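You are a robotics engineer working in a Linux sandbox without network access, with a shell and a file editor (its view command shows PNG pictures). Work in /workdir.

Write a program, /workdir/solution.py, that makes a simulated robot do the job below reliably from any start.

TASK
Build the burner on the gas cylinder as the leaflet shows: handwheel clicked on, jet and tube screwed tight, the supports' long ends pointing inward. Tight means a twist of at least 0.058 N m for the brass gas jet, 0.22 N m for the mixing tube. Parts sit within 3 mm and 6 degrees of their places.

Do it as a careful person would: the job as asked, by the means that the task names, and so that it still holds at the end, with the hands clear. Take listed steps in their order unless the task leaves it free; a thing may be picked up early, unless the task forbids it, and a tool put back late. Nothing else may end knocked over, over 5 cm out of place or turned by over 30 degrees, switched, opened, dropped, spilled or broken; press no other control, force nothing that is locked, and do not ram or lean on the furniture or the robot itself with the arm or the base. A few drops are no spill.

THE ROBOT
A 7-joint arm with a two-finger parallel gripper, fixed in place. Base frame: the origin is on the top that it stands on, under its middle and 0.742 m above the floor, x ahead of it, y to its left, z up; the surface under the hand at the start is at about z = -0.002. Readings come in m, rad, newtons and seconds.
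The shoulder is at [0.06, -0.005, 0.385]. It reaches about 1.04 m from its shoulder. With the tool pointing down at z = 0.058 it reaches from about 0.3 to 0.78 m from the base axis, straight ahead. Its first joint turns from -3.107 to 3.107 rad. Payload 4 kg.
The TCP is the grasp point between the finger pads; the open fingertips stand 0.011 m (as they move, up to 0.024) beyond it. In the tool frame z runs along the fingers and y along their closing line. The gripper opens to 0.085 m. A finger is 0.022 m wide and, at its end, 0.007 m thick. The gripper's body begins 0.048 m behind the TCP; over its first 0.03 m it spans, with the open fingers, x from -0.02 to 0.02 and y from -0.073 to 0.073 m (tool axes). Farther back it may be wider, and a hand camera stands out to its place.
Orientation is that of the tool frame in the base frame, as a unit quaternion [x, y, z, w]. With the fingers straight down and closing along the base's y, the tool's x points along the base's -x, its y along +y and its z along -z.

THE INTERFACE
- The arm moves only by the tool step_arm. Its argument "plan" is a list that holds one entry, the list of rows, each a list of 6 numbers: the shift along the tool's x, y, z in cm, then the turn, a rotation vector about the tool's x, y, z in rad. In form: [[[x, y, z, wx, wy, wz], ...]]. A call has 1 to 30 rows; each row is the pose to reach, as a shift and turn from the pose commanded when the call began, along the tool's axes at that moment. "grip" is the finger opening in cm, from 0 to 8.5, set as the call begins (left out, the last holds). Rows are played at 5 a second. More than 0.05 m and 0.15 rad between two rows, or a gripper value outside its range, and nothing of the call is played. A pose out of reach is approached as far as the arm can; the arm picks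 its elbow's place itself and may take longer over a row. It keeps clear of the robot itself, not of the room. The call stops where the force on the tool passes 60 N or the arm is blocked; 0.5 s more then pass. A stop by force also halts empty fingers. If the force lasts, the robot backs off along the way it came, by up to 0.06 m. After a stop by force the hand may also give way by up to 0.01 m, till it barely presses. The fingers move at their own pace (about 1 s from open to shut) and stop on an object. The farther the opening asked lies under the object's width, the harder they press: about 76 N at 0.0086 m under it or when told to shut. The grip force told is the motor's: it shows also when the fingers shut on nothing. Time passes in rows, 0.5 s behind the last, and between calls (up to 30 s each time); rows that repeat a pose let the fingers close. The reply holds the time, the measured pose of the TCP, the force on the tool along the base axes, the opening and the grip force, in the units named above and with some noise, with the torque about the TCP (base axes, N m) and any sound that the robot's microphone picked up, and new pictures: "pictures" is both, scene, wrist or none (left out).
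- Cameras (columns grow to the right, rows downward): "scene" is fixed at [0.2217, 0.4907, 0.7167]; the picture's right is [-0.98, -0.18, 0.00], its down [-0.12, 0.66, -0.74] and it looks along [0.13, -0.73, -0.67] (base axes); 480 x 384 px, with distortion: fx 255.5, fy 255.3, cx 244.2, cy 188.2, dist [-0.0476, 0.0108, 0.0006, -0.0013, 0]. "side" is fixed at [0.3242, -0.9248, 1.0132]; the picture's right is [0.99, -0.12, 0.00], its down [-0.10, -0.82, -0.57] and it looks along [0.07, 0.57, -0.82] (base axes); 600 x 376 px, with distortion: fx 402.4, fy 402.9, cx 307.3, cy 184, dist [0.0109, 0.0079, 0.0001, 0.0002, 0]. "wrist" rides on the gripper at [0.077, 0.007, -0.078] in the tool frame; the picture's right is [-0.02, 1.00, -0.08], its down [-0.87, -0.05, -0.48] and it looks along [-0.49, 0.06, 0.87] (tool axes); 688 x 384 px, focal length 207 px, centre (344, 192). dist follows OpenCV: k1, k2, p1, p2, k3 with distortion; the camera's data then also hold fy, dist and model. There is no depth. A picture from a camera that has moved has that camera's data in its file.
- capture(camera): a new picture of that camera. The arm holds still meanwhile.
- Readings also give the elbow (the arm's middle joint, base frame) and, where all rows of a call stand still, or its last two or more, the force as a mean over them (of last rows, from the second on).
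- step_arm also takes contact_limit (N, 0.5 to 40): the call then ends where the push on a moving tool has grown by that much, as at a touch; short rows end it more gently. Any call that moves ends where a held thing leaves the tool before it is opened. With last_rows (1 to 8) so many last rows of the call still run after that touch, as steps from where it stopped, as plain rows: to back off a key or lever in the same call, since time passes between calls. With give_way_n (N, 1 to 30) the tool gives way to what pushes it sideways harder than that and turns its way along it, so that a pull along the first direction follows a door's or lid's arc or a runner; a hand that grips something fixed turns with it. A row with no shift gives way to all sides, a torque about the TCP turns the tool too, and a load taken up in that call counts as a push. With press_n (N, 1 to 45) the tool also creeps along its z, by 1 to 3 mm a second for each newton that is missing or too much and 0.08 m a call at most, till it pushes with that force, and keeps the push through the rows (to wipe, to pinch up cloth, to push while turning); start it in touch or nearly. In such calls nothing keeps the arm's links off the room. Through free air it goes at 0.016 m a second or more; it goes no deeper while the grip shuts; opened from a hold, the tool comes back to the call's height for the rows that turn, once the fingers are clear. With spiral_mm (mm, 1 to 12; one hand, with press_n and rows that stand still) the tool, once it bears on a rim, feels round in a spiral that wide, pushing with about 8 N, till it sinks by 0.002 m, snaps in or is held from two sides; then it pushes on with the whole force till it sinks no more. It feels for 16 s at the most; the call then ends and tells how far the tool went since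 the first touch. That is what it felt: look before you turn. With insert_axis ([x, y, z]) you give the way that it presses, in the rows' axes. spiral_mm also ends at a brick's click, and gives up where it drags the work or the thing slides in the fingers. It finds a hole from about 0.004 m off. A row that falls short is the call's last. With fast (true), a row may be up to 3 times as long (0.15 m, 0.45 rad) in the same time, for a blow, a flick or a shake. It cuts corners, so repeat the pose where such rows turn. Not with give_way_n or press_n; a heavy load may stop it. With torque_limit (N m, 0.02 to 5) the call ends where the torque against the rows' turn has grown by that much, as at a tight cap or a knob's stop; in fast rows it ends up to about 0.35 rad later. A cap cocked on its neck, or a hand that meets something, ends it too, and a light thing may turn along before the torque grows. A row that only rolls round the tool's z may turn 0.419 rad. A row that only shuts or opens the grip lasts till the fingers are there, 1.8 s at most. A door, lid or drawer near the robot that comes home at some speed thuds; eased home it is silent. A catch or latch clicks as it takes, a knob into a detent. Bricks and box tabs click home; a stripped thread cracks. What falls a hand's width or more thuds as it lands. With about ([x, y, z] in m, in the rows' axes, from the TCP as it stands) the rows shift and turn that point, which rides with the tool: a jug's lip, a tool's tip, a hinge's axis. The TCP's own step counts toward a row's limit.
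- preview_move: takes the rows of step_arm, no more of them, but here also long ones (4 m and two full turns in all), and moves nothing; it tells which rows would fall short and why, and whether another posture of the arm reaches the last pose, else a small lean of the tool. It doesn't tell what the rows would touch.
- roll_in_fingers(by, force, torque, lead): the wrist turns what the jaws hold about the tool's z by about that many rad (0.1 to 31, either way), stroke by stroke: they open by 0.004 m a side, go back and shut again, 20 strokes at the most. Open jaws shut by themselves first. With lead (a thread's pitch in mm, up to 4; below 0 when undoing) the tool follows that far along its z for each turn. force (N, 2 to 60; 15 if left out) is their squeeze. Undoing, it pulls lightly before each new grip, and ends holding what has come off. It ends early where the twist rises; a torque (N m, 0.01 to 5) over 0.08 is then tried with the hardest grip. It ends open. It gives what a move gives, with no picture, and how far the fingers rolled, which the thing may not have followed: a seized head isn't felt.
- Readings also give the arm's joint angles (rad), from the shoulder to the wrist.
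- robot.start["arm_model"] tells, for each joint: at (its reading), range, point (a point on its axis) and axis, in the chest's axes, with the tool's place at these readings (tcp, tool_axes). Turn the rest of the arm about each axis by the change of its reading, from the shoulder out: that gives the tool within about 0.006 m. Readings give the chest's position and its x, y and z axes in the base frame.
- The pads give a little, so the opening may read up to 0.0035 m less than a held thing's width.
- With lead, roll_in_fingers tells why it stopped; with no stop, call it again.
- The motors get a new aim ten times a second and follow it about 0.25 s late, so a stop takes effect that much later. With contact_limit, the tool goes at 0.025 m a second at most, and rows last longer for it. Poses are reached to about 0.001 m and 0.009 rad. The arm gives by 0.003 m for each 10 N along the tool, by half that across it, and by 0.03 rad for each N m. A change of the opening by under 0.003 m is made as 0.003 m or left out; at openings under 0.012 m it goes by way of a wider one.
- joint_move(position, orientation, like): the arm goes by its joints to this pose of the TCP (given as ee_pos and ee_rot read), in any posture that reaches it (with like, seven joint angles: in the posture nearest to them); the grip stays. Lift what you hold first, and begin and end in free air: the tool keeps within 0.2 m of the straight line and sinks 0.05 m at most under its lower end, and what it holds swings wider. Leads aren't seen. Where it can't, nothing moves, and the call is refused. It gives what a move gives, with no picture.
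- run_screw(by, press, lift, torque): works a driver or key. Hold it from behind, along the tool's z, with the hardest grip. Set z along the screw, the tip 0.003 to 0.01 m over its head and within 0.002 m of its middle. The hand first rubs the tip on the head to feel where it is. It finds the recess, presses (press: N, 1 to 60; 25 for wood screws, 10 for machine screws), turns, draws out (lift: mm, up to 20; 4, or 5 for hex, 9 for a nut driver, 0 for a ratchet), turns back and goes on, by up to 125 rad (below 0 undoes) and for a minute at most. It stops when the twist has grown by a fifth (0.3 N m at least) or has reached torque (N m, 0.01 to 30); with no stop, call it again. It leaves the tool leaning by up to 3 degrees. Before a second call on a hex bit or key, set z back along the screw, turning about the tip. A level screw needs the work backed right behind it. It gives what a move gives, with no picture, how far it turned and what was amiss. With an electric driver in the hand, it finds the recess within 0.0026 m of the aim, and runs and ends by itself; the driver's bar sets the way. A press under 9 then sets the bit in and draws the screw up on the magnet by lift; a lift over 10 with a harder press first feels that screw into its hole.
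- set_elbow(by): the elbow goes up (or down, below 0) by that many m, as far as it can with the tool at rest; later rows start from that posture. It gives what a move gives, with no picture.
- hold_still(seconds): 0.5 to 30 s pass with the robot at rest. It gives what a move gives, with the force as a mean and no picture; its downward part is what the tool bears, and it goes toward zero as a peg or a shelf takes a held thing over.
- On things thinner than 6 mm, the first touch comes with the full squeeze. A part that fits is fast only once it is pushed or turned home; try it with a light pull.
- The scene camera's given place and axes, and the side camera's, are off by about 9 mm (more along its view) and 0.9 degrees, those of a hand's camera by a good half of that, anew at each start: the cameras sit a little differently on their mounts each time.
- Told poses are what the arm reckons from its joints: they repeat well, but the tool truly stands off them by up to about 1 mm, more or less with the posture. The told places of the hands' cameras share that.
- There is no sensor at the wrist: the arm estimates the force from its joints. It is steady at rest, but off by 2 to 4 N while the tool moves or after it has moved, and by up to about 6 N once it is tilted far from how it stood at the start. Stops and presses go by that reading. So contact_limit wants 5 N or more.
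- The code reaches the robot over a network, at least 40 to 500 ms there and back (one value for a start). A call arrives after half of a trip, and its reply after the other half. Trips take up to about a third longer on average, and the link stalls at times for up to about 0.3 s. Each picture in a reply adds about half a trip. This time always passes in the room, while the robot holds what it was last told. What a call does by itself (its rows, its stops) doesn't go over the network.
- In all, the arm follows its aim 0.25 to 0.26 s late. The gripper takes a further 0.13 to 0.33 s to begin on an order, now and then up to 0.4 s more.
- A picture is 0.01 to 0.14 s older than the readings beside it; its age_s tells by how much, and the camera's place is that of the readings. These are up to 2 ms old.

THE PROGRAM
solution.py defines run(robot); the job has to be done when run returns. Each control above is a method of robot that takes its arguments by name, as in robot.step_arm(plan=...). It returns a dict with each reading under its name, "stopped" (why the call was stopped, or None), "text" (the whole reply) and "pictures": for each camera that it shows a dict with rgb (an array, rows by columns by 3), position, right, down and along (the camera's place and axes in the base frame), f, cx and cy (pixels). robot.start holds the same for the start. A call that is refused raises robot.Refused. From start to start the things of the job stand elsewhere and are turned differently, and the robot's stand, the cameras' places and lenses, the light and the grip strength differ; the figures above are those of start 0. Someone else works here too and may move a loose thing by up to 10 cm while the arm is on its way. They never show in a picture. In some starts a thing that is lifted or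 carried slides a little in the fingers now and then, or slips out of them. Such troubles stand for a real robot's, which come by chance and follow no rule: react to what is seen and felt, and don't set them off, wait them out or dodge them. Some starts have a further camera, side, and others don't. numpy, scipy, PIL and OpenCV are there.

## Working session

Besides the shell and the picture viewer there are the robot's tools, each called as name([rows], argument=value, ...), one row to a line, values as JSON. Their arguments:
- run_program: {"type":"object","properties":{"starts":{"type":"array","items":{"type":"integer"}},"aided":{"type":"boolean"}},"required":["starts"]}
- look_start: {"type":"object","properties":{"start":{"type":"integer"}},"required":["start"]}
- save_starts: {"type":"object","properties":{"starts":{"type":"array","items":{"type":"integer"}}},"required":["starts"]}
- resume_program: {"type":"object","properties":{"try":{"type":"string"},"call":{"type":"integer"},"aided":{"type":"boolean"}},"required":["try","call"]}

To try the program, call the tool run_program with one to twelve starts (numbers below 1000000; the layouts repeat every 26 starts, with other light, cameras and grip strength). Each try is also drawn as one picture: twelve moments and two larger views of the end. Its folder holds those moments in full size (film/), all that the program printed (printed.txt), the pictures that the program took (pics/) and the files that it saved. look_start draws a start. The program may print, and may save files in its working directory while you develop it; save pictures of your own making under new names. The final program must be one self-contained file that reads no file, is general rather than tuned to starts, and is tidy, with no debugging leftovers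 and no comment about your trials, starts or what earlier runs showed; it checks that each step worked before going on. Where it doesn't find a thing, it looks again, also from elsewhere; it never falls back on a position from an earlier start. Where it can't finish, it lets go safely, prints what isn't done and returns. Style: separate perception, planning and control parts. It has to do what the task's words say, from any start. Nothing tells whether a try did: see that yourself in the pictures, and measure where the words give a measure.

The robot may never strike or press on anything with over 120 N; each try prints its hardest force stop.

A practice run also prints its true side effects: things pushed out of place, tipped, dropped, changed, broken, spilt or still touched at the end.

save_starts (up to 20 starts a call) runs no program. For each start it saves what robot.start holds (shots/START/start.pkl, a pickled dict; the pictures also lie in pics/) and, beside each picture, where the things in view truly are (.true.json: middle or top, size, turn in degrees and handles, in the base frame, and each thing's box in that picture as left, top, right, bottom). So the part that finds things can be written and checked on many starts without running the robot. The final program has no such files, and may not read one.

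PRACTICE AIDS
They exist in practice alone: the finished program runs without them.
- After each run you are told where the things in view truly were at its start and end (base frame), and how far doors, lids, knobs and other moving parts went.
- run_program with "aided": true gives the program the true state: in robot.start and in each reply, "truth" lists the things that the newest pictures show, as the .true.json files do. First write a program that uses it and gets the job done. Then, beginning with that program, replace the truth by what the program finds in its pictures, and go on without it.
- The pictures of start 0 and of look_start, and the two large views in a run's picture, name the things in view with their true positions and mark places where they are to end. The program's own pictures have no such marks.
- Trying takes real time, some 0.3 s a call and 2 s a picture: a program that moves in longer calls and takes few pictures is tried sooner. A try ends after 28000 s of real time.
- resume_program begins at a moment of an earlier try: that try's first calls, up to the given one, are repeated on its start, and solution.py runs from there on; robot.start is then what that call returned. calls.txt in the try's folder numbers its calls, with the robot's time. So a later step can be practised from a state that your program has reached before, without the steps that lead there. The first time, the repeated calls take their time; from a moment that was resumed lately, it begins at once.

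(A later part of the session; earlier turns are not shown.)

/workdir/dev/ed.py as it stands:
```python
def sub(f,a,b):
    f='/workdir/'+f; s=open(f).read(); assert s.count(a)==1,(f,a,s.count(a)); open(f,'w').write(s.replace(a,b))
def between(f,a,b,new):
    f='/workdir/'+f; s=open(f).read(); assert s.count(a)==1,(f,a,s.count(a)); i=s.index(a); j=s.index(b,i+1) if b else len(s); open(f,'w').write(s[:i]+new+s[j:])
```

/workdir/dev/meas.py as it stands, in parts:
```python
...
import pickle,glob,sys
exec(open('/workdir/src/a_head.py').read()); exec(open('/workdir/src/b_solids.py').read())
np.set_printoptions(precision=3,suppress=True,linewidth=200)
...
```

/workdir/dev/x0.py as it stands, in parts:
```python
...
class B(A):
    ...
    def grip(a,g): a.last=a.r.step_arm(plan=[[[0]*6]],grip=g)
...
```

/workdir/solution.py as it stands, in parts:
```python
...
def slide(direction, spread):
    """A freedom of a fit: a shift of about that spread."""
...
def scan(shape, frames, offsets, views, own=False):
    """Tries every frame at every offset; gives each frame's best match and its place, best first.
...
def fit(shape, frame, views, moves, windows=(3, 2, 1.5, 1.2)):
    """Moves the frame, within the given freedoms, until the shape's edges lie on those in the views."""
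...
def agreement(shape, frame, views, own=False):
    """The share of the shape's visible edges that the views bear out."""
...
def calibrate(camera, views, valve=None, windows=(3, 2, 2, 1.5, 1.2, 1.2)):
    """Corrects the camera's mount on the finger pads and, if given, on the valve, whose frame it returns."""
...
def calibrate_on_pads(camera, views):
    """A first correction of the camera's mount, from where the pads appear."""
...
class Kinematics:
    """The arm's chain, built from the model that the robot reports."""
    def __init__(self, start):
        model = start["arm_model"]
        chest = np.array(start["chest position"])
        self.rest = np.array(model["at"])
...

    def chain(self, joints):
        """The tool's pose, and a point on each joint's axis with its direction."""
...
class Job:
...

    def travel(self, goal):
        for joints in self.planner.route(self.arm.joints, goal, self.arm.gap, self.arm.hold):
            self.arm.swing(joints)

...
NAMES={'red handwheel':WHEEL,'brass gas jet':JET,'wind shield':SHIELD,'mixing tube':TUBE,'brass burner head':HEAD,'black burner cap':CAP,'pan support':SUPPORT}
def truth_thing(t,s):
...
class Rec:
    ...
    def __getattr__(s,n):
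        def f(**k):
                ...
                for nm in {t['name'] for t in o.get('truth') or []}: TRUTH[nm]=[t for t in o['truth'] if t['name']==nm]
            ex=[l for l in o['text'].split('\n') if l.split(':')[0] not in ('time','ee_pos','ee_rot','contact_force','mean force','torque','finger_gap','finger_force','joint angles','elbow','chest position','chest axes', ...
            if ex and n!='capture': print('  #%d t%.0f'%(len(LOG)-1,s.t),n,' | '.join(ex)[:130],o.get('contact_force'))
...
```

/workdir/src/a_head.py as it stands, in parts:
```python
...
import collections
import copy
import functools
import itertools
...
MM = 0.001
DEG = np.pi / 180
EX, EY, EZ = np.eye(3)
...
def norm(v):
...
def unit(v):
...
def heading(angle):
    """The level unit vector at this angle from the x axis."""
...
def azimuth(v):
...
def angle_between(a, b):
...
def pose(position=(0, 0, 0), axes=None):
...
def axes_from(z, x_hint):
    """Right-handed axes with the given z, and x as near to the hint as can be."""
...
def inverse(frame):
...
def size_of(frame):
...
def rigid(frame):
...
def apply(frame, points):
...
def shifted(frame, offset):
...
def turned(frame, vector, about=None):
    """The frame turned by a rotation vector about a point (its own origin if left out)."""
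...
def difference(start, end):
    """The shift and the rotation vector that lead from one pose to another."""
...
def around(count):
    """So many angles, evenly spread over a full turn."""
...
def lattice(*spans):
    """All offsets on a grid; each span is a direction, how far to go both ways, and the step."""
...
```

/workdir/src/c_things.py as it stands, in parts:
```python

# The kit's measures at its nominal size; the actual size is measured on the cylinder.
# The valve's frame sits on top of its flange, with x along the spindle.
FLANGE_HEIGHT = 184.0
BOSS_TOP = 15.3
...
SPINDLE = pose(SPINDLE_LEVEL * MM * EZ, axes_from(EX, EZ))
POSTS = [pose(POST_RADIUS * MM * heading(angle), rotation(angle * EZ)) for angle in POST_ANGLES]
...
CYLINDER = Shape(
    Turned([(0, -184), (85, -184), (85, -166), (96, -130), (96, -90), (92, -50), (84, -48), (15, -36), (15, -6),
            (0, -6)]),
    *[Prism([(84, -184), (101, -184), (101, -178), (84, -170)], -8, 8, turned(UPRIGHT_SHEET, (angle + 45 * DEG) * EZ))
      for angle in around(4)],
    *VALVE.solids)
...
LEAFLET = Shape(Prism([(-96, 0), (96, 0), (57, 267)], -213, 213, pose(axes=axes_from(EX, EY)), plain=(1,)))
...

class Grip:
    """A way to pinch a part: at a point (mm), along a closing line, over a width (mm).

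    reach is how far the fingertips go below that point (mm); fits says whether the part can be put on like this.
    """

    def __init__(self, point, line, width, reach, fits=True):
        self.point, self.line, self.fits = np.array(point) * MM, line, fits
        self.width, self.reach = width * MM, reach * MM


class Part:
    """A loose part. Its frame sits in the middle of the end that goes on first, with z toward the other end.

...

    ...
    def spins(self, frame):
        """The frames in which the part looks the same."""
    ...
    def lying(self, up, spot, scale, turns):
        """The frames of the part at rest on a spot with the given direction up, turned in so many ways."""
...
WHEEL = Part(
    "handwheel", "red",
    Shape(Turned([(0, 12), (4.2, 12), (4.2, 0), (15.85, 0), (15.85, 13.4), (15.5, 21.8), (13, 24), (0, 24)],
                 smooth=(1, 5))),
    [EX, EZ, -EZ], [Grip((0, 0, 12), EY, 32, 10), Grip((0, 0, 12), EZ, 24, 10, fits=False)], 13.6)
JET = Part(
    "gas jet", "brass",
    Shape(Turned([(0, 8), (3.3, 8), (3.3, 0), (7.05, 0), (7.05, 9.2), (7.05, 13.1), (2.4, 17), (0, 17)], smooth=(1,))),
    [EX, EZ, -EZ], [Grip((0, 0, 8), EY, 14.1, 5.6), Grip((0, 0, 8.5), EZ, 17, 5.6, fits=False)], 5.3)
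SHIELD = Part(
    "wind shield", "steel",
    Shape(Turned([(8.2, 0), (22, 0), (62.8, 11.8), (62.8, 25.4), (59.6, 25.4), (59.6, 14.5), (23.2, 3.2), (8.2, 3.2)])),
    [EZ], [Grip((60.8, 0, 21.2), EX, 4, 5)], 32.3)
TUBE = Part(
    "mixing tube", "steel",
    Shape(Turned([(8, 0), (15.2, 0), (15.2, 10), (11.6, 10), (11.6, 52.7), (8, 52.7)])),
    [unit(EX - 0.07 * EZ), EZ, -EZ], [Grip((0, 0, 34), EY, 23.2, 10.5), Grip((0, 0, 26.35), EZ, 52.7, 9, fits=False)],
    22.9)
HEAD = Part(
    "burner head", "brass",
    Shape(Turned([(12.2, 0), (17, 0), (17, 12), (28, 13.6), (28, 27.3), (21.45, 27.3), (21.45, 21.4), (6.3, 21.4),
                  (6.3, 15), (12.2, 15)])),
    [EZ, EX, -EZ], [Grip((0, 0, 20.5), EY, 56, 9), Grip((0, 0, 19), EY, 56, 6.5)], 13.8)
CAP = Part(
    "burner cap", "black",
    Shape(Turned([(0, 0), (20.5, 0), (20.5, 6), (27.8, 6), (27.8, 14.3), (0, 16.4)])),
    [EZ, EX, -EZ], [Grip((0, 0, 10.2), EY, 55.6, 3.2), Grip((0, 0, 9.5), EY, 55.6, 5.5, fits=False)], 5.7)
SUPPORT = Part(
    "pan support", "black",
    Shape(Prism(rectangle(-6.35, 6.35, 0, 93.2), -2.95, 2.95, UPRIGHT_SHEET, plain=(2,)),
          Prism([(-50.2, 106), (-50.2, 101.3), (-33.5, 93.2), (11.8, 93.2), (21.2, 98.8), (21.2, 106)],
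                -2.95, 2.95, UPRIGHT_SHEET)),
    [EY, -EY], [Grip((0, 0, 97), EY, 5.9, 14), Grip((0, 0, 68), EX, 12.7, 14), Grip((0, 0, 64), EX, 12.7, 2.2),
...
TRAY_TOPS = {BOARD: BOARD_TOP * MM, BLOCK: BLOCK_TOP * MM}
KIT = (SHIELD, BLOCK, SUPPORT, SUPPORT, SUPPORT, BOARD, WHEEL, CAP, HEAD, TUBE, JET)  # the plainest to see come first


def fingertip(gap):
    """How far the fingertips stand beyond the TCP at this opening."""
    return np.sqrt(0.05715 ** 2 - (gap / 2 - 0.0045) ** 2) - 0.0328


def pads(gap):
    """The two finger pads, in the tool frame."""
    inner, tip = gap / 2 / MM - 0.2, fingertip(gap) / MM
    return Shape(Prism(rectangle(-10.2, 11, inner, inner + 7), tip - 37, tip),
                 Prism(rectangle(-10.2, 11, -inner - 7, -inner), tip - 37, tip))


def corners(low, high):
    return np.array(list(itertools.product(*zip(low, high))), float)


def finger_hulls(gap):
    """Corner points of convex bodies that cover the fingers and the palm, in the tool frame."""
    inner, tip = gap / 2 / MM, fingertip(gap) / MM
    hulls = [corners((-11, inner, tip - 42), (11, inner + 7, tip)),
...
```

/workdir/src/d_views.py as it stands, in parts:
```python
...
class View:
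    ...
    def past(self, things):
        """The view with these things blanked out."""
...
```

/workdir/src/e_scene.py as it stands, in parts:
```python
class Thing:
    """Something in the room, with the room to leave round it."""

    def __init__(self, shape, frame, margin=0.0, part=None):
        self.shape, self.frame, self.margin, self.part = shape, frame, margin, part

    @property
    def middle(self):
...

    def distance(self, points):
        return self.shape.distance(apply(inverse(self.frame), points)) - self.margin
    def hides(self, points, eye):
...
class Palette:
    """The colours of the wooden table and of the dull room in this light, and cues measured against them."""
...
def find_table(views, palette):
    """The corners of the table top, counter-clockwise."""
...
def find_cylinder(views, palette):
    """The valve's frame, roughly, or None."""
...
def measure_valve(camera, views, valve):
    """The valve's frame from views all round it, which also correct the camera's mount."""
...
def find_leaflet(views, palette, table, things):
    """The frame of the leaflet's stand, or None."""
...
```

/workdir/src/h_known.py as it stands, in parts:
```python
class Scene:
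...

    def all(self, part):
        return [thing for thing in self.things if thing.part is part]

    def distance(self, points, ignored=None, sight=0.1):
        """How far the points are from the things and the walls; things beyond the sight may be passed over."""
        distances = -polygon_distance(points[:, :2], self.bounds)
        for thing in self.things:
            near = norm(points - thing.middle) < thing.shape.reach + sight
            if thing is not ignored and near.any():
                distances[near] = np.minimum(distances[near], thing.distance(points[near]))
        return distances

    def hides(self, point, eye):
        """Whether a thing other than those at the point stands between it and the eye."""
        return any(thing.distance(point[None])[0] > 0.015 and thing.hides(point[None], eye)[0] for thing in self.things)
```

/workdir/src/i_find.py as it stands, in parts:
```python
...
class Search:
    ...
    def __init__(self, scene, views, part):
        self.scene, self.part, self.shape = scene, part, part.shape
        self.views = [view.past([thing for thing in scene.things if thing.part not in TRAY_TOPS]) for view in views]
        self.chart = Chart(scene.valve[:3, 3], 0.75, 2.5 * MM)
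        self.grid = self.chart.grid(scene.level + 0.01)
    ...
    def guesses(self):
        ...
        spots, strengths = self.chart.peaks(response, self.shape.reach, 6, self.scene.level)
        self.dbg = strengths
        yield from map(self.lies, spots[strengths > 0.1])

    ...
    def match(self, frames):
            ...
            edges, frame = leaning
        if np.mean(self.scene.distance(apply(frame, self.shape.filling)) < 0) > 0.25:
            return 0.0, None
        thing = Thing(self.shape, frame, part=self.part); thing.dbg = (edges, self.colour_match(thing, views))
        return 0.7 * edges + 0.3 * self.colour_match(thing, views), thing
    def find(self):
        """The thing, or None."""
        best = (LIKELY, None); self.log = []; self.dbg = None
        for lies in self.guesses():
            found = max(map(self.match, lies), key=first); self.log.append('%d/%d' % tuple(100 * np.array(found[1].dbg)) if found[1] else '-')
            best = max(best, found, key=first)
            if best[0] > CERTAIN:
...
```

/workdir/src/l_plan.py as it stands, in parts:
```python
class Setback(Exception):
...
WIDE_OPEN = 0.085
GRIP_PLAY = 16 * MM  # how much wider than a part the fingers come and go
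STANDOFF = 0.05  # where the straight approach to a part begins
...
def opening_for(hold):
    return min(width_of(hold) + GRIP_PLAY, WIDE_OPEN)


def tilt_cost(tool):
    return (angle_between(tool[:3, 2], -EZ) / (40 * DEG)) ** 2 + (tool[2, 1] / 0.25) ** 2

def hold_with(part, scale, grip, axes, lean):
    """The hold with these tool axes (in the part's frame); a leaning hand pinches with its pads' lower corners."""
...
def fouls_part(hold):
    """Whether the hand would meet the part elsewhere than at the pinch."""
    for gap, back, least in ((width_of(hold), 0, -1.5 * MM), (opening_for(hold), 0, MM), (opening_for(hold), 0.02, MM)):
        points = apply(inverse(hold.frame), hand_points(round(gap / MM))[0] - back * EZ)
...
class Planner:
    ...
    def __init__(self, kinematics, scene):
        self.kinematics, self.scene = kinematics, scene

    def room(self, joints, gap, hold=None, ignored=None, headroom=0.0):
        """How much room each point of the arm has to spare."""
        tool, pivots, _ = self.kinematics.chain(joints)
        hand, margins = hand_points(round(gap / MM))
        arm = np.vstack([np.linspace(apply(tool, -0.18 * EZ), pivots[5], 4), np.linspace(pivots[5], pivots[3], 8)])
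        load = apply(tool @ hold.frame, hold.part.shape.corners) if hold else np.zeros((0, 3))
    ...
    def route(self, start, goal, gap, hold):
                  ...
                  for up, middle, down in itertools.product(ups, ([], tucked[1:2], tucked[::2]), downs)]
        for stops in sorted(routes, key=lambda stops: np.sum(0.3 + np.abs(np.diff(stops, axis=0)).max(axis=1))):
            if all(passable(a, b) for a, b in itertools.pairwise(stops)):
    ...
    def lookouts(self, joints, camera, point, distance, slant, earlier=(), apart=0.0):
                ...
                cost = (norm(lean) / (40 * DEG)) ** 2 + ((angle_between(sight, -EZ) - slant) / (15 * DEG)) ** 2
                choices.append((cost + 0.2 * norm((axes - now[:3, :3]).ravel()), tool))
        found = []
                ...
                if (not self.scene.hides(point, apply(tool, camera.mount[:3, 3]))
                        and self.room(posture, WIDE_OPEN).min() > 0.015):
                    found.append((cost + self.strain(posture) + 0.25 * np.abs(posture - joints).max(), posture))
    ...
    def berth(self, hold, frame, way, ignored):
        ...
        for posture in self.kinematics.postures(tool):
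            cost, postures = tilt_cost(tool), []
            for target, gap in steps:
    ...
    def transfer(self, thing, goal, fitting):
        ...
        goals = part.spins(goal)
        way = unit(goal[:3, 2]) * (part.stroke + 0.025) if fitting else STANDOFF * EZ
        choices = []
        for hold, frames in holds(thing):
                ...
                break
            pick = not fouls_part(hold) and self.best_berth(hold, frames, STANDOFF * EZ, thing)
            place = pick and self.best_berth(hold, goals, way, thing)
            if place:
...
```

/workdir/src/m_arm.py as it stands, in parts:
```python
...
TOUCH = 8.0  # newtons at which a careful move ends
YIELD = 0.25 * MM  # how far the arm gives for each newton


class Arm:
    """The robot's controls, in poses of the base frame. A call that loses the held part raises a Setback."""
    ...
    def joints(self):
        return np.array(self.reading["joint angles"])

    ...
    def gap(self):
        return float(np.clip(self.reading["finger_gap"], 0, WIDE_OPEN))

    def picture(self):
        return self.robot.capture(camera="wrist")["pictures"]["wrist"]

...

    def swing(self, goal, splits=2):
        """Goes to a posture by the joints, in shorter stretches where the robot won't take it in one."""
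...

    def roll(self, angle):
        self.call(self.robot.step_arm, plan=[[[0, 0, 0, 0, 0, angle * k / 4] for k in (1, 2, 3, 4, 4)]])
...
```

```bash
cd /workdir/dev && python - <<'E'
from ed import *
# things
between('src/c_things.py','class Grip:','class Part:','''class Grip:
    """A way to pinch a part: at a point (mm), along a closing line, over a width (mm).

    reach is how far the fingertips go below that point (mm); fits says whether the part can be put on like this.
    A skew pinch spans more than the width (mm) until it has turned the part into line.
    """

    def __init__(self, point, line, width, reach, fits=True, skew=0):
        self.point, self.line, self.fits = np.array(point) * MM, unit(line), fits
        self.width, self.reach, self.skew = width * MM, reach * MM, skew * MM


''')
sub('src/c_things.py','''    [EX, EZ, -EZ], [Grip((0, 0, 8), EY, 14.1, 5.6), Grip((0, 0, 8.5), EZ, 17, 5.6, fits=False)], 5.3)''','''    [EX, EZ, -EZ],
    [Grip((0, 0, 8), EY, 14.1, 5.6), Grip((0, 0, 8.5), EZ, 17, 5.6, fits=False),
     *[Grip((0, 0, 7), EY + side * EZ, 14.1, 5.6, fits=False, skew=5) for side in (0.7, -0.7)]], 5.3)''')
sub('src/c_things.py','''    [unit(EX - 0.07 * EZ), EZ, -EZ], [Grip((0, 0, 34), EY, 23.2, 10.5), Grip((0, 0, 26.35), EZ, 52.7, 9, fits=False)],
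    22.9)''','''    [unit(EX - 0.07 * EZ), EZ, -EZ],
    [Grip((0, 0, 34), EY, 23.2, 10.5), Grip((0, 0, 26.35), EZ, 52.7, 9, fits=False),
     Grip((0, 0, 6), EY, 30.4, 11, fits=False),
     *[Grip((0, 0, 31), EY + side * EZ, 23.2, 10, fits=False, skew=14) for side in (0.5, -0.5)]], 22.9)''')
sub('src/c_things.py','''  # the plainest to see come first
''','''  # the plainest to see come first

Thread = collections.namedtuple("Thread", "pitch travel torque")


class Seat:
    """A part's place on the burner, in the valve's frame; a threaded part is let go at the start of its thread."""

    def __init__(self, part, frame, thread=None, clicks=False):
        self.part, self.frame, self.thread, self.clicks = part, frame, thread, clicks
        self.start = frame @ pose((thread.travel if thread else 0) * EZ)


SEATS = (  # in the leaflet's order
    Seat(WHEEL, SPINDLE @ pose(96.7 * MM * EZ), clicks=True),
    Seat(JET, pose(BOSS_TOP * MM * EZ), Thread(pitch=1.0 * MM, travel=2.9 * MM, torque=0.2)),
    Seat(SHIELD, pose()),
    Seat(TUBE, pose(3.2 * MM * EZ), Thread(pitch=1.5 * MM, travel=6.2 * MM, torque=0.5)),
    Seat(HEAD, pose(42.1 * MM * EZ)),
    Seat(CAP, pose(63.7 * MM * EZ)),
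    *[Seat(SUPPORT, post @ pose(-14.6 * MM * EZ)) for post in POSTS])
''')
# scene
sub('src/e_scene.py','''    """Something in the room, with the room to leave round it."""

    def __init__(self, shape, frame, margin=0.0, part=None):
        self.shape, self.frame, self.margin, self.part = shape, frame, margin, part
''','''    """Something in the room, with the room to leave round it; a part on the burner has its seat."""

    def __init__(self, shape, frame, margin=0.0, part=None, seat=None):
        self.shape, self.frame, self.margin, self.part, self.seat = shape, frame, margin, part, seat
''')
between('src/h_known.py','    def all(self','    def distance','''    def all(self, part):
        return [thing for thing in self.things if thing.part is part]

    def loose(self):
        return [thing for thing in self.things if thing.part and not thing.seat]

    def forget(self, things):
        self.things = [thing for thing in self.things if thing not in things]

    def put(self, part, frame, seat=None):
        """Notes a part in this frame, in place of what its seat held."""
        self.forget([thing for thing in self.things if seat and thing.seat is seat])
        self.things.append(Thing(part.shape, frame, part=part, seat=seat))
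        return self.things[-1]

''')
sub('src/h_known.py','thing.distance(point[None])[0] > 0.015 and thing.hides(point[None], eye)[0] for thing in self.things)','''thing.hides(point[None], eye)[0] for thing in self.things
                   if thing.distance(point[None])[0] > 0 and norm(thing.middle - point) > 0.02)''')
# finder
s=open('../src/i_find.py').read()
for a,b in (("        self.dbg = strengths\n",""),("; thing.dbg = (edges, self.colour_match(thing, views))",""),("; self.log = []; self.dbg = None",""),
  ("found = max(map(self.match, lies), key=first); self.log.append('%d/%d' % tuple(100 * np.array(found[1].dbg)) if found[1] else '-')\n            best = max(best, found, key=first)","best = max(best, *map(self.match, lies), key=first)"),
  ("        self.views = [view.past([thing for thing in scene.things if thing.part not in TRAY_TOPS]) for view in views]\n","        others = [thing for thing in scene.things if thing.part not in (part, *TRAY_TOPS) or thing.seat]\n        self.views = [view.past(others) for view in views]\n"),
  ("self.shape.filling)) < 0) > 0.25","self.shape.filling)) < MM) > 0.4")):
    assert a in s,a; s=s.replace(a,b)
s+='''

def take_stock(scene, views):
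    """Looks afresh for everything loose."""
    scene.forget(scene.loose())
    for rank, part in enumerate(KIT):
        if len(scene.all(part)) <= KIT[:rank].count(part):
            scene.things += filter(None, [Search(scene, views, part).find()])


def look_again(scene, views, thing):
    """Brings a thing and the parts next to it up to date; gives the thing as it is now, or None."""
    near = [other for other in scene.loose() if norm(other.middle - thing.middle) < 0.15 and other.part not in TRAY_TOPS]
    current = None
    for other in sorted(near, key=lambda other: KIT.index(other.part)):
        scene.forget([other])
        found = Search(scene, views, other.part).find()
        scene.things += filter(None, [found or other is not thing and other])
        current = found if other is thing else current
    return current


def across(view, point):
    """Two directions across the line of sight to the point."""
    return axes_from(point - view.eye, view.pose[:3, 0]).T[:2]


def final_sighting(part, frame, view):
    """The part's frame as a view from just before the grasp corrects it, or None if it isn't there."""
    sideways = across(view, apply(frame, part.shape.middle))
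    _, found = scan(part.shape, [frame], lattice(*[(way, 3 * MM, 0.75 * MM) for way in sideways]), [view])[0]
    found = fit(part.shape, found, [view], [slide(way, 2 * MM) for way in sideways], windows=(2, 1.5, 1.2))
    return found if agreement(part.shape, found, [view]) > 0.25 else None


def frame_in_hand(part, frame, view):
    """Where a held part is in the tool frame, given where it should be: it may have slid or swung between the pads."""
    x, y, z = view.tool[:3, :3].T
    pinch, expected = apply(view.tool, (fingertip(view.gap) - 6 * MM) * EZ), view.tool @ frame

    def freedoms(slip):
        return lambda *_: [slide(x, 0.7 * MM), slide(y, 0.3 * MM), slide(z, 0.7 * MM), slide(EZ - y * y[2], slip),
                           swing(x, pinch, 0.5 * DEG), swing(y, pinch, slip / 0.05), swing(z, pinch, 0.5 * DEG)]

    stayed = best_fit(part.shape, [expected], [view], freedoms(1 * MM))
    swung = [turned(expected, angle * DEG * y, pinch) for angle in range(-30, 31, 5)]
    scanned = scan(part.shape, swung, lattice((x, 2 * MM, MM), (unit(EZ - y * y[2]), 12 * MM, MM)), [view])
    slipped = best_fit(part.shape, [frame for _, frame in scanned[:3]], [view], freedoms(4 * MM))
    return inverse(view.tool) @ (slipped if slipped[0] > stayed[0] + 0.08 else stayed)[1]


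def frame_on_burner(part, home, views):
    """The frame of a part that sits on its place or askew over it, or None."""
    x, y, z = rigid(home)[:3, :3].T
    match, frame = best_fit(part.shape, [shifted(home, rise * MM * z) for rise in (0, 3, 6)], views, free_moves)
    if match < 0.45:
        leans = [np.zeros(3)] + [tilt * DEG * (x * np.cos(angle) + y * np.sin(angle))
                                 for tilt in (10, 20) for angle in around(8)]
        scanned = scan(part.shape, [shifted(turned(home, lean), part.stroke / 2 * z) for lean in leans],
                       lattice((x, 6 * MM, 2 * MM), (y, 6 * MM, 2 * MM), (z, part.stroke / 2 + 4 * MM, 2 * MM)), views)
        askew = best_fit(part.shape, [frame for _, frame in scanned[:4]], views, free_moves)
        if askew[0] > match + 0.1:
            match, frame = askew
    return frame if match > 0.3 else None
'''
open('../src/i_find.py','w').write(s)
# planner
sub('src/l_plan.py','return min(width_of(hold) + GRIP_PLAY, WIDE_OPEN)','return min(width_of(hold) + hold.grip.skew + GRIP_PLAY, WIDE_OPEN)')
sub('src/l_plan.py','''    for gap, back, least in ((width_of(hold), 0, -1.5 * MM), (opening_for(hold), 0, MM), (opening_for(hold), 0.02, MM)):''','''    shut, wide = width_of(hold) + hold.grip.skew, opening_for(hold)
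    for gap, back, least in ((shut, 0, -1.5 * MM), (wide, 0, MM), (wide, 0.02, MM)):''')
sub('src/l_plan.py','GRIP_PLAY = 16 * MM','GRIP_PLAY = 14 * MM')
sub('src/l_plan.py','''        self.kinematics, self.scene = kinematics, scene
''','''        self.kinematics, self.scene = kinematics, scene
        self.variety = 0.0  # raised after a setback, so that the next try is made another way
        self.chance = np.random.default_rng(0)

    def whim(self):
        return self.variety * self.chance.random()
''')
sub('src/l_plan.py',"key=lambda stops: np.sum(0.3 + np.abs(np.diff(stops, axis=0)).max(axis=1))):","key=lambda stops: route_length(stops) + self.whim()):")
sub('src/l_plan.py',"def hold_with(",'''def route_length(stops):
    return np.sum(0.3 + np.abs(np.diff(stops, axis=0)).max(axis=1))


def hold_with(''')
sub('src/l_plan.py',"norm((axes - now[:3, :3]).ravel()), tool))","norm((axes - now[:3, :3]).ravel()) + self.whim(), tool))")
sub('src/l_plan.py',"self.room(posture, WIDE_OPEN).min() > 0.015","self.room(posture, WIDE_OPEN, headroom=self.scene.headroom / 4).min() > 0.015")
sub('src/l_plan.py',"cost, postures = tilt_cost(tool), []","cost, postures = tilt_cost(tool) + self.whim(), []")
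sub('src/l_plan.py',"        way = unit(goal[:3, 2]) * (part.stroke + 0.025) if fitting else STANDOFF * EZ\n","")
sub('src/l_plan.py',"self.best_berth(hold, frames, STANDOFF * EZ, thing)","self.best_berth(hold, frames, way_off(part, thing.frame, thing.seat), thing)")
sub('src/l_plan.py',"self.best_berth(hold, goals, way, thing)","self.best_berth(hold, goals, way_off(part, goal, fitting), thing)")
sub('src/l_plan.py',"def tilt_cost(",'''def way_off(part, frame, on_burner):
    """The shift that takes a part clear of where it is."""
    return unit(frame[:3, 2]) * (part.stroke + 0.025) if on_burner else STANDOFF * EZ


def tilt_cost(''')
open('../src/l_plan.py','a').write('''
    def resting_place(self, hold):
        """A berth for laying the held part on a free spot."""
        part = hold.part
        for up, spot in itertools.product(part.rests, self.free_spots(None)):
            frames = [spun for frame in part.lying(up, spot, size_of(hold.frame), 4) for spun in part.spins(frame)]
            berth = self.best_berth(hold, frames, STANDOFF * EZ, None)
            if berth:
                return berth
        raise Setback(f"there is no place to lay the {part.name}")

    def screwing(self, thing):
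        """The hold from straight above and its berth, with the wrist wound back for turning clockwise."""
        part = thing.part
        hold = hold_with(part, size_of(thing.frame), part.grips[0], axes_from(-EZ, EX), 0.0)
        berths = filter(None, (self.berth(hold, frame, STANDOFF * EZ, thing) for frame in part.spins(thing.frame)))
        berth = min(berths, key=lambda berth: berth.cost + abs(berth.free[6] - 1.3), default=None)
        if berth is None:
            raise Setback(f"the hand can't get over the {part.name}")
        return hold, berth
''')
# control
between('src/m_arm.py','    def swing(self','    def roll(','''    def swing(self, goal):
        """Goes to a posture by the joints, in stretches short enough to be taken straight."""
        start = self.joints
        for joints in np.linspace(start, goal, 2 + int(np.abs(goal - start)[:6].max() / 1.2))[1:]:
            tool = self.kinematics.chain(joints)[0]
            stopped = self.call(self.robot.joint_move, position=tool[:3, 3].tolist(), like=joints.tolist(),
                                orientation=Rotation.from_matrix(tool[:3, :3]).as_quat().tolist())
            if norm(difference(self.pose, tool)[0]) > 0.01:
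                self.rest(1.5)
                raise Setback(f"the arm stopped on its way: {stopped}")

''')
open('../src/m_arm.py','a').write('''
    def feel_to(self, target, way, beyond=0.0):
        """Goes gently to the target, coming from along the way, until it touches; gives how far short it is."""
        way = unit(way)
        if self.short_of(target, way) < 12 * MM or not self.move(shifted(target, 8 * MM * way), contact_limit=TOUCH):
            self.move(shifted(target, -beyond * way), speed=0.012, contact_limit=TOUCH)
        return self.short_of(target, way)

    def short_of(self, target, way):
        return difference(target, self.pose)[0] @ unit(way)

    def ease_off(self, way, force):
        """Takes back a push of this force."""
        self.move(shifted(self.pose, force * YIELD * unit(way)))

    def back_away(self):
        self.move(backed(self.pose, STANDOFF), contact_limit=2 * TOUCH)

    def let_go(self):
        self.open(opening_for(self.hold))
        self.back_away()

    def grasp(self, hold, frame, way):
        """Takes the part that lies in this frame, and draws it clear along the way."""
        tool = frame @ inverse(hold.frame)
        if self.feel_to(tool, -tool[:3, 2]) > 4 * MM:
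            raise Setback(f"the fingers met something before they were round the {hold.part.name}")
        if self.reading["stopped"]:
            self.ease_off(EZ, TOUCH)
        self.shut(hold._replace(frame=inverse(self.pose) @ frame))
        if self.gap > width_of(hold) + hold.grip.skew + 2.5 * MM:
            self.open(opening_for(hold))
            raise Setback(f"the {hold.part.name} sits askew in the fingers")
        self.move(shifted(self.pose, way), speed=0.05)

    def lay(self, frame):
        """Lays the held part down in this frame, or where it first bears."""
        self.feel_to(frame @ inverse(self.hold.frame), EZ)
        if self.reading["stopped"]:
            self.ease_off(EZ, TOUCH)
        self.let_go()

    def insert(self, frame, clicks):
        """Slides the held part along its axis into this frame; gives whether it went home."""
        tool, way = frame @ inverse(self.hold.frame), unit(frame[:3, 2])
        mouth = shifted(tool, (self.hold.part.stroke + 5 * MM) * way)
        self.move(mouth, contact_limit=TOUCH)
        self.settle(mouth)
        self.move(shifted(tool, -1.5 * MM * way), speed=0.012, contact_limit=TOUCH)
        if self.short_of(tool, way) > (CLICK_TRAVEL if clicks else HOME):
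            self.press(-way, TOUCH, 2, spiral_mm=6)
        if clicks:
            return self.short_of(tool, way) < CLICK_TRAVEL and self.click(way)
        home = self.short_of(tool, way) < HOME
        self.ease_off(way, TOUCH / 2)
        return home

    def click(self, way):
        """Pushes against the way, harder and harder, until a snap is heard; gives whether it was."""
        force = TOUCH
        while "snap" not in self.reading["text"] and force < 44:
            force += 12
            self.press(-way, force, 2)
        heard = "snap" in self.reading["text"]
        self.ease_off(way, force)
        return heard

    def screw(self, hold, frame, thread):
        """Screws the part in this frame down from above, until the twist has risen to the thread's torque."""
        tool = frame @ inverse(hold.frame)
        if self.feel_to(tool, EZ) > 3 * MM:
            raise Setback(f"the fingers met something before they were round the {hold.part.name}")
        self.settle(tool)
        while self.short_of(tool, EZ) > -thread.travel - 3 * MM:
            before = self.pose
            stopped = self.call(self.robot.roll_in_fingers, by=20, force=15, torque=thread.torque, lead=thread.pitch / MM)
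            if stopped and "torque asked" in stopped:
                self.open(opening_for(hold))
                return self.back_away()
            if self.short_of(before, EZ) > -0.2 * MM:
                break
        raise Setback(f"the {hold.part.name} didn't get tight")
''')
sub('src/m_arm.py','''for each newton
''','''for each newton
HOME = 2.5 * MM  # a part that stops less short of its place than this is home
CLICK_TRAVEL = 8 * MM  # a part that clicks on is under way once it is this near
''')
E
cat > ../src/p_job.py <<'E'


# ======================================================================================
# The job
# ======================================================================================

ATTEMPTS = 8


class Scout:
    """Takes the camera round the table and keeps the scene up to date."""

    def __init__(self, arm, planner, scene):
        self.arm, self.planner, self.scene = arm, planner, scene
        self.rounds = 0

    def travel(self, goal):
        for joints in self.planner.route(self.arm.joints, goal, self.arm.gap, self.arm.hold):
            self.arm.swing(joints)

    def view_of(self, point, distance, slant, earlier=(), apart=0.0):
        """A list with one new view of the point, from farther off if need be, or none if the arm can't get one."""
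        for extra in (0, 0.06, 0.14):
            lookouts = self.planner.lookouts(self.arm.joints, self.arm.camera, point, distance + extra, slant, earlier, apart)
            for joints in lookouts[:3]:
                with contextlib.suppress(Setback):
                    self.travel(joints)
                    self.arm.open(WIDE_OPEN)
                    return [self.arm.look()]
        return []

    def views_of(self, point, distance, slant, count, apart):
        views = []
        for _ in range(count):
            views += self.view_of(point, distance, slant, views, apart)
        if not views:
            raise Setback("the camera can't be brought near enough")
        return views

    def panorama(self):
        """Four views from where the hand is, a quarter turn apart."""
        self.arm.open(WIDE_OPEN)
        quarter = np.copysign(90 * DEG, self.arm.joints[6])
        views = [self.arm.look()]
        for _ in range(3):
            self.arm.roll(float(quarter))
            views.append(self.arm.look())
        return views

    def overview(self, middle):
        """Views of the table from high up, all round a point, and each time from other places."""
        self.rounds += 1
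        phase = azimuth(middle) + (5 + 25 * self.rounds) * DEG
        spots = [np.r_[middle[:2], self.scene.level] + 0.3 * heading(phase + angle) for angle in around(6)]
        views = [view for spot in spots for view in self.view_of(spot, 0.48, 18 * DEG)]
        return views or [self.arm.look()]

    def survey(self):
        """Finds the table, the cylinder, the leaflet and the kit, and measures the camera's mount on the way."""
        scene, camera = self.scene, self.arm.camera
        views = self.panorama()
        calibrate_on_pads(camera, views[:2])
        scene.palette = Palette(views)
        scene.set_table(find_table(views, scene.palette))
        valve = self.seek("cylinder", views, self.arm.pose, lambda: find_cylinder(views, scene.palette))
        views += self.overview(valve[:3, 3])
        cylinder = Thing(CYLINDER, measure_valve(camera, views, valve))
        scene.things.append(cylinder)
        leaflet = self.seek("leaflet", views, valve, lambda: find_leaflet(views, scene.palette, scene.table, scene.things))
        scene.things.append(Thing(LEAFLET, leaflet, margin=0.01))
        scene.floor = 0.15
        close = self.views_of(cylinder.frame[:3, 3], 0.2, 40 * DEG, 5, 35 * DEG)
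        cylinder.frame = scene.valve = calibrate(camera, views + close, cylinder.frame)
        scene.level = apply(scene.valve, -FLANGE_HEIGHT * MM * EZ)[2]
        take_stock(scene, views)
        if len(scene.loose()) < len(KIT):
            take_stock(scene, views + self.overview(valve[:3, 3]))
        scene.floor, scene.headroom = scene.level, 0.14

    def seek(self, name, views, middle, find):
        """What the finder gives; as long as that is nothing, views from round the middle are added."""
        for _ in range(3):
            found = find()
            if found is not None:
                return found
            views += self.overview(middle[:3, 3])
        raise Setback(f"the {name} wasn't found")

    def locate(self, part):
        """The loose parts of this kind, measured from close by."""
        for _ in range(4):
            known = [thing for thing in self.scene.loose() if thing.part is part]
            if not known:
                take_stock(self.scene, self.overview(self.scene.valve[:3, 3]))
                continue
            spot = known[0].middle
            views = self.views_of(spot, 0.15 + 1.2 * part.shape.reach, 28 * DEG, 2, 30 * DEG)
            found = look_again(self.scene, views, known[0])
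            if found and norm(found.middle - spot) < 0.07:
                return [thing for thing in self.scene.loose() if thing.part is part and norm(thing.middle - spot) < 0.07]
        raise Setback(f"the {part.name} wasn't found")

    def inspect(self, seat):
        """The part that is on or over the seat, or None."""
        part, home = seat.part, self.scene.valve @ seat.frame
        views = self.views_of(apply(home, part.shape.middle), 0.15 + 1.2 * part.shape.reach, 45 * DEG, 2, 40 * DEG)
        frame = frame_on_burner(part, home, views)
        self.scene.forget([thing for thing in self.scene.things if thing.seat is seat])
        return None if frame is None else self.scene.put(part, frame, seat)


def sits_at(thing, frame, rise=0.0):
    """Whether the thing is in this frame, or up to so much short of it."""
    x, y, z = apply(inverse(frame), thing.middle) - thing.shape.middle
    axes = (2,) if thing.part.round else (0, 2)
    return (np.hypot(x, y) < 2.8 * MM and -2.5 * MM < z < rise + 2 * MM
            and all(angle_between(thing.frame[:3, k], frame[:3, k]) < 6 * DEG for k in axes))


class Builder:
    """Puts the parts on the burner one by one, and checks each before it goes on."""

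    def __init__(self, robot):
        kinematics = Kinematics(robot.start)
        self.scene = Scene()
        self.planner = Planner(kinematics, self.scene)
        self.arm = Arm(robot, kinematics)
        self.scout = Scout(self.arm, self.planner, self.scene)
        self.to_do = list(SEATS)

    def pick(self, thing, transfer):
        self.scout.travel(transfer.pick.free, opening_for(transfer.hold))
        frame = final_sighting(thing.part, transfer.pick.frame, self.arm.look())
        if frame is None:
            raise Setback(f"the {thing.part.name} isn't where it was")
        self.arm.grasp(transfer.hold, frame, transfer.pick.way)
        self.scene.forget([thing])

    def measure_hold(self):
        hold = self.arm.hold
        self.arm.hold = hold._replace(frame=frame_in_hand(hold.part, hold.frame, self.arm.look()))

    def lay_down(self, berth):
        self.scout.travel(berth.loaded)
        self.scene.put(self.arm.hold.part, berth.frame)
        self.arm.lay(berth.frame)

    def fetch(self, seat, misplaced):
        """Takes the seat's part in a hold fit for putting it on, laying it anew if need be; gives the berth."""
        goal = self.scene.valve @ seat.start
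        for _ in range(4):
            things = [misplaced] if misplaced else self.scout.locate(seat.part)
            for thing in things:
                if transfer := self.planner.transfer(thing, goal, True):
                    self.pick(thing, transfer)
                    return transfer.place
            transfer = self.planner.detour(things[0], goal)
            if transfer is None:
                break
            self.pick(things[0], transfer)
            self.lay_down(transfer.place)
            misplaced = None
        raise Setback(f"no hold was found on the {seat.part.name}")

    def put_on(self, seat, berth):
        self.scout.travel(berth.loaded)
        for _ in range(2):
            self.measure_hold()
            if self.arm.insert(berth.frame, seat.clicks):
                self.scene.put(seat.part, berth.frame, seat)
                return self.arm.let_go()
            self.arm.move(shifted(berth.frame @ inverse(self.arm.hold.frame), berth.way), speed=0.04)
        raise Setback(f"the {seat.part.name} didn't go home")

    def tighten(self, seat):
        thing = self.scene.put(seat.part, self.scene.valve @ seat.start, seat)
        hold, berth = self.planner.screwing(thing)
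        self.scout.travel(berth.free, opening_for(hold))
        self.arm.screw(hold, berth.frame, seat.thread)

    def install(self, seat, disturbed):
        """One attempt at a step of the leaflet; after a setback it first looks at what the seat holds."""
        home = self.scene.valve @ seat.frame
        thing = self.scout.inspect(seat) if disturbed else None
        if not (thing and sits_at(thing, home, seat.thread.travel if seat.thread else 0)):
            self.put_on(seat, self.fetch(seat, thing))
        if seat.thread:
            self.tighten(seat)
        thing = self.scout.inspect(seat)
        if not (thing and sits_at(thing, home)):
            raise Setback(f"the {seat.part.name} doesn't sit in its place")

    def recover(self):
        """Gets the hand free and empty."""
        with contextlib.suppress(Setback):
            self.arm.rest(1.0)
            if self.arm.hold:
                self.lay_down(self.planner.resting_place(self.arm.hold))
        with contextlib.suppress(Setback):
            if self.planner.room(self.arm.joints, self.arm.gap).min() < 0.01:
                self.arm.back_away()

    def do_step(self, seat):
        for attempt in range(ATTEMPTS):
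            self.planner.variety = 0.5 * attempt
            try:
                return self.install(seat, any(thing.seat is seat for thing in self.scene.things))
            except Setback as setback:
                print(f"Setback: {setback}.")
                self.recover()
        raise Setback(f"the {seat.part.name} couldn't be put on")

    def build(self):
        self.scout.survey()
        while self.to_do:
            self.do_step(self.to_do[0])
            self.to_do.pop(0)


def run(robot):
    builder = Builder(robot)
    try:
        builder.build()
        print("The burner is built.")
    except Setback as setback:
        print(f"Stopped: {setback}. Not put on: {', '.join(seat.part.name for seat in builder.to_do)}.")
E
python - <<'E'
from ed import *
sub('src/a_head.py','import copy\n','import contextlib\nimport copy\n')
sub('src/p_job.py','''    def travel(self, goal):
''','''    def travel(self, goal, gap=None):
        """Goes to a posture by a clear route, with the fingers at this opening if one is given."""
        if gap:
            self.arm.open(gap)
''')
E
cat > hook.py <<'E'


# ---- dev hook ----
import pickle as _pk, time as _time, traceback as _tb
np.set_printoptions(precision=3,suppress=True,linewidth=200)
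LOG=[]; TRUTH={}; _F=open('trace.txt','w'); _print=print; NOTES=[]; ROBOT=None
def tr(*a): _print('#%d t%.0f c%.0f'%(len(LOG)-1,ROBOT.t if ROBOT else 0,_time.process_time()),*a,file=_F,flush=True)
def print(*a): tr('>>>',*a); NOTES.append('#%d %s'%(len(LOG)-1,' '.join(map(str,a)).replace('Setback: the ','')[:70]))
def r1(x): return np.round(np.asarray(x,float),1)
class Rec:
    def __init__(s,r):
        s._r=r; s.start=r.start; s.Refused=r.Refused; LOG.append(('start',{},s._pack(r.start))); s.t=0
    def _pack(s,o):
        o=dict(o); o['pictures']={k:dict(v,rgb=cv2.imencode('.png',np.asarray(v['rgb']))[1]) for k,v in (o.get('pictures') or {}).items() if k=='wrist'}; return o
    def __getattr__(s,n):
        def f(**k):
            try: o=getattr(s._r,n)(**k)
            except s.Refused as e:
                LOG.append((n,k,str(e))); tr('REFUSED',n,str(e)[:200]); raise
            LOG.append((n,k,s._pack(o))); s.t=o.get('time') or s.t
            if n=='capture':
                for nm in {t['name'] for t in o.get('truth') or []}: TRUTH[nm]=[t for t in o['truth'] if t['name']==nm]
            ex=[l for l in o['text'].split('\n') if 'stops so far' not in l and l.split(':')[0] not in ('time','ee_pos','ee_rot','contact_force','mean force','torque','finger_gap','finger_force','joint angles','elbow','chest position','chest axes',"joints allow a turn about the tool's z of")]
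            if ex and n!='capture': tr('   ',n,' | '.join(ex).replace('the force on the tool changed by as much as was asked','TOUCH')[:150],o.get('contact_force'))
            if s.t>2500: raise RuntimeError('too long')
            return o
        return f
def dif(part,a,b):
    "shift of the middle (mm) and tilt (deg) from frame a to frame b"
    ax=2 if part.round else 0
    return '%s %.1fdeg'%(r1((apply(b,part.shape.middle)-apply(a,part.shape.middle))/MM),max(angle_between(a[:3,k],b[:3,k]) for k in (2,ax))/DEG)
def vs_truth(part,frame):
    ts=[truth_thing(t,size_of(frame)) for n,tt in TRUTH.items() if NAMES.get(n) is part for t in tt]
    return ' err '+dif(part,min(ts,key=lambda t:norm(t.middle-apply(frame,part.shape.middle))).frame,frame) if ts else ''
def wrap_(owner,name,say):
    f=owner[name] if isinstance(owner,dict) else getattr(owner,name)
    def g(*a,**k):
        r=f(*a,**k)
        try: m=say(r,*a)
        except Exception: m=_tb.format_exc()[-300:]
        if m: tr(name,m)
        return r
    owner.__setitem__(name,g) if isinstance(owner,dict) else setattr(owner,name,g)
def say_tf(r): 
    return 'None' if r is None else 'grip %d cost %.1f %.1f tilts %s'%(r.hold.part.grips.index(r.hold.grip),r.pick.cost,r.place.cost,[round(angle_between((b.frame@inverse(r.hold.frame))[:3,2],-EZ)/DEG) for b in (r.pick,r.place)])
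STATES={}
def snap(b):
    sc=b.scene; STATES[len(LOG)-1]=dict(mount=b.arm.camera.mount,valve=sc.valve,level=sc.level,table=sc.table,pal=(sc.palette.room,sc.palette.table),leaflet=sc.things[2].frame,todo=len(b.to_do),things=[(t.part.name,t.frame,t.seat and SEATS.index(t.seat)) for t in sc.things if t.part])
def hooks(G):
    wrap_(G,'take_stock',lambda r,sc,v:' '.join('%s%s'%(t.part.name.split()[-1][:3],np.round(t.middle[:2],2)) for t in sc.loose()))
    wrap_(G,'look_again',lambda r,sc,v,t:t.part.name+(' NONE' if not r else ' %d views ag %.2f at %s moved %s%s'%(len(v),agreement(r.shape,r.frame,v),r.middle,dif(t.part,t.frame,r.frame),vs_truth(t.part,r.frame))))
    wrap_(G,'final_sighting',lambda r,p,f,v:'NONE'+vs_truth(p,f) if r is None else 'ag %.2f %s%s'%(agreement(p.shape,r,[v]),dif(p,f,r),vs_truth(p,r)))
    wrap_(G,'frame_in_hand',lambda r,p,f,v:STATES.update({('hand',len(LOG)-1):(p.name,f,r)}) or 'gap %.1f ag %.2f>%.2f %s%s was%s'%(v.gap/MM,agreement(p.shape,v.tool@f,[v]),agreement(p.shape,v.tool@r,[v]),dif(p,f,r),vs_truth(p,v.tool@r),vs_truth(p,v.tool@f)))
    wrap_(G,'frame_on_burner',lambda r,p,h,v:STATES.update({('seat',len(LOG)-1):(p.name,h,r)}) or p.name+(' NONE'+vs_truth(p,h) if r is None else ' ag %.2f %s%s'%(agreement(p.shape,r,v),dif(p,h,r),vs_truth(p,r))))
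    wrap_(Arm,'insert',lambda r,a,f,c:'%s at %s F %s'%(r,dif(a.hold.part,f,a.pose@a.hold.frame),a.reading['contact_force']))
    wrap_(Arm,'press',lambda r,a,d,f,s:'%g N at %s'%(f,r1(a.pose[:3,3]/MM)))
    wrap_(Planner,'detour',lambda r,*a:say_tf(r))
    wrap_(Scout,'locate',lambda r,s,p:snap(BUILDER))
    wrap_(Scout,'survey',lambda r,s:snap(BUILDER) or 'valve %s %.3f level %.1f'%(s.scene.valve[:3,3],size_of(s.scene.valve),s.scene.level/MM))
    wrap_(Builder,'do_step',lambda r,b,s:snap(b) or '===== '+s.part.name)
    wrap_(Builder,'__init__',lambda r,b,rb:G.update(BUILDER=b))
    pk=Builder.pick
    def pick(b,t,tf): tr('pick',t.part.name,say_tf(tf)); return pk(b,t,tf)
    Builder.pick=pick
hooks(globals())
_run=run
def run(robot):
    global ROBOT
    ROBOT=Rec(robot)
    try: _run(ROBOT)
    except Exception: tr(_tb.format_exc()); _print(_tb.format_exc()[-400:])
    _print('t%.0f c%.0f'%(ROBOT.t,_time.process_time()),'; '.join(NOTES[:3]+NOTES[3:][-1:]),len(NOTES))
    _pk.dump(LOG,open('log.pkl','wb')); _pk.dump(STATES,open('states.pkl','wb'))
E
echo "" > none.py; ./build.sh none.py; python -m pyflakes ../solution.py 2>/dev/null | head; df -h /workdir | tail -1
```

```text
1983 solution.py
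/dev/vda        252G  2.5G   79G   3% /
```

run_program(starts=[52,56,59,63], aided=true)

```text
start 52: the program ran to its end; ended at 825 s after 321 calls; force stops 0; side effects: none; picture: runs/021_start52/film.png
truly, at the start (base frame, m): wind shield middle [0.615, -0.287, 0.011], turned -41.0 degrees; brass burner head middle [0.506, -0.12, 0.012], turned 146.0 degrees; black burner cap middle [0.39, -0.586, 0.007], turned 8.0 degrees; pan support middle [0.281, -0.108, 0.064], turned -42.0 degrees; pan support middle [0.32, -0.065, 0.064], turned -42.0 degrees; pan support middle [0.359, -0.022, 0.064], turned -42.0 degrees; red handwheel middle [0.351, -0.469, 0.026], turned 151.0 degrees; brass gas jet middle [0.559, -0.481, 0.005], turned 48.0 degrees; mixing tube middle [0.673, -0.497, 0.012], turned -152.0 degrees; parts board middle [0.306, -0.446, 0.011], turned -29.0 degrees
truly, at the end (base frame, m): wind shield middle [0.383, -0.217, 0.195], turned -51.0 degrees; brass burner head middle [0.383, -0.216, 0.238], turned 120.0 degrees; black burner cap middle [0.383, -0.216, 0.254], turned 27.0 degrees; pan support middle [0.389, -0.285, 0.221], turned -85.0 degrees; pan support middle [0.441, -0.177, 0.222], turned 34.0 degrees; pan support middle [0.321, -0.187, 0.221], turned 155.0 degrees; red handwheel middle [0.294, -0.278, 0.161], turned -55.0 degrees; brass gas jet middle [0.383, -0.216, 0.206], turned -21.0 degrees; mixing tube middle [0.383, -0.216, 0.212], turned 64.0 degrees; slotted block middle [0.327, -0.072, 0.018], turned -42.0 degrees; parts board middle [0.305, -0.446, 0.011], turned -29.0 degrees
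t825 c75 #321 The burner is built. 1

start 56: the program ran to its end; ended at 1088 s after 392 calls; force stops 0; side effects: none; picture: runs/021_start56/film.png
truly, at the start (base frame, m): wind shield middle [0.652, 0.013, 0.007], turned -122.0 degrees; brass burner head middle [0.486, -0.259, 0.008], turned -165.0 degrees; black burner cap middle [0.903, -0.166, 0.003], turned -14.0 degrees; pan support middle [0.288, -0.008, 0.059], turned -35.0 degrees; pan support middle [0.32, 0.038, 0.059], turned -35.0 degrees; pan support middle [0.352, 0.084, 0.059], turned -35.0 degrees; red handwheel middle [0.446, -0.391, 0.022], turned 117.0 degrees; brass gas jet middle [0.406, -0.408, 0.002], turned -2.0 degrees; mixing tube middle [0.283, -0.2, 0.008], turned -34.0 degrees; slotted block middle [0.328, 0.033, 0.014], turned -35.0 degrees; leaflet middle [0.355, 0.254, 0.123], turned -30.0 degrees
truly, at the end (base frame, m): wind shield middle [0.445, -0.119, 0.185], turned -154.0 degrees; brass burner head middle [0.445, -0.118, 0.227], turned 74.0 degrees; black burner cap middle [0.446, -0.119, 0.243], turned 106.0 degrees; pan support middle [0.479, -0.061, 0.211], turned 59.0 degrees; pan support middle [0.478, -0.177, 0.211], turned -61.0 degrees; pan support middle [0.378, -0.118, 0.211], turned 179.0 degrees; red handwheel middle [0.392, -0.209, 0.152], turned -31.0 degrees; brass gas jet middle [0.446, -0.118, 0.197], turned -41.0 degrees; mixing tube middle [0.446, -0.118, 0.202], turned 63.0 degrees; slotted block middle [0.327, 0.032, 0.014], turned -35.0 degrees; parts board middle [0.437, -0.341, 0.007], turned -66.0 degrees; leaflet middle [0.355, 0.254, 0.123], turned -30.0 degrees
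t1087 c131 #152 Setback: there is no clear way for the arm.; #159 Setback: there is no clear way for the arm.; #181 robot refused a move: it found no way there; nothing moved.; #392 The burner is built. 4

start 59: the program ran to its end; ended at 951 s after 356 calls; force stops 0; side effects: none; picture: runs/021_start59/film.png
truly, at the start (base frame, m): wind shield middle [0.225, -0.251, 0.004], turned 101.0 degrees; brass burner head middle [0.387, -0.309, 0.005], turned -60.0 degrees; black burner cap middle [0.315, -0.014, 0.0], turned -80.0 degrees; pan support middle [0.505, -0.708, 0.056], turned 56.0 degrees; pan support middle [0.458, -0.677, 0.056], turned 56.0 degrees; pan support middle [0.412, -0.646, 0.056], turned 56.0 degrees; red handwheel middle [0.407, -0.105, 0.018], turned -50.0 degrees; brass gas jet middle [0.52, -0.257, -0.001], turned 135.0 degrees; mixing tube middle [0.489, -0.379, 0.005], turned 55.0 degrees
truly, at the end (base frame, m): wind shield middle [0.335, -0.426, 0.181], turned -92.0 degrees; brass burner head middle [0.336, -0.426, 0.222], turned -178.0 degrees; black burner cap middle [0.335, -0.426, 0.238], turned -139.0 degrees; pan support middle [0.371, -0.482, 0.206], turned -58.0 degrees; pan support middle [0.27, -0.428, 0.206], turned -178.0 degrees; pan support middle [0.367, -0.368, 0.206], turned 62.0 degrees; red handwheel middle [0.441, -0.422, 0.148], turned 92.0 degrees; brass gas jet middle [0.336, -0.426, 0.192], turned -14.0 degrees; mixing tube middle [0.336, -0.426, 0.197], turned -68.0 degrees; slotted block middle [0.463, -0.669, 0.011], turned 57.0 degrees; leaflet middle [0.066, -0.663, 0.123], turned 72.0 degrees
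t950 c72 #113 wind shield isn't in the fingers.; #356 The burner is built. 2

start 63: the program ran to its end; ended at 925 s after 324 calls; force stops 0; side effects: none; picture: runs/021_start63/film.png
truly, at the start (base frame, m): wind shield middle [0.667, -0.097, 0.007], turned -8.0 degrees; brass burner head middle [0.408, -0.317, 0.008], turned 74.0 degrees; black burner cap middle [0.857, -0.34, 0.003], turned -169.0 degrees; pan support middle [0.378, 0.039, 0.059], turned -31.0 degrees; pan support middle [0.407, 0.087, 0.059], turned -31.0 degrees; pan support middle [0.437, 0.135, 0.059], turned -31.0 degrees; red handwheel middle [0.653, -0.393, 0.021], turned -53.0 degrees; brass gas jet middle [0.541, -0.4, 0.001], turned -79.0 degrees; mixing tube middle [0.361, -0.153, 0.008], turned -6.0 degrees
truly, at the end (base frame, m): wind shield middle [0.483, -0.111, 0.186], turned -8.0 degrees; brass burner head middle [0.483, -0.111, 0.229], turned 103.0 degrees; black burner cap middle [0.483, -0.112, 0.245], turned -35.0 degrees; pan support middle [0.419, -0.092, 0.212], turned 164.0 degrees; pan support middle [0.499, -0.176, 0.212], turned -76.0 degrees; pan support middle [0.533, -0.064, 0.213], turned 44.0 degrees; red handwheel middle [0.407, -0.185, 0.153], turned -46.0 degrees; brass gas jet middle [0.484, -0.111, 0.198], turned -120.0 degrees; mixing tube middle [0.484, -0.111, 0.203], turned -83.0 degrees; slotted block middle [0.415, 0.082, 0.013], turned -31.0 degrees
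t925 c63 #139 Setback: there is no clear way for the arm.; #324 The burner is built. 2
```

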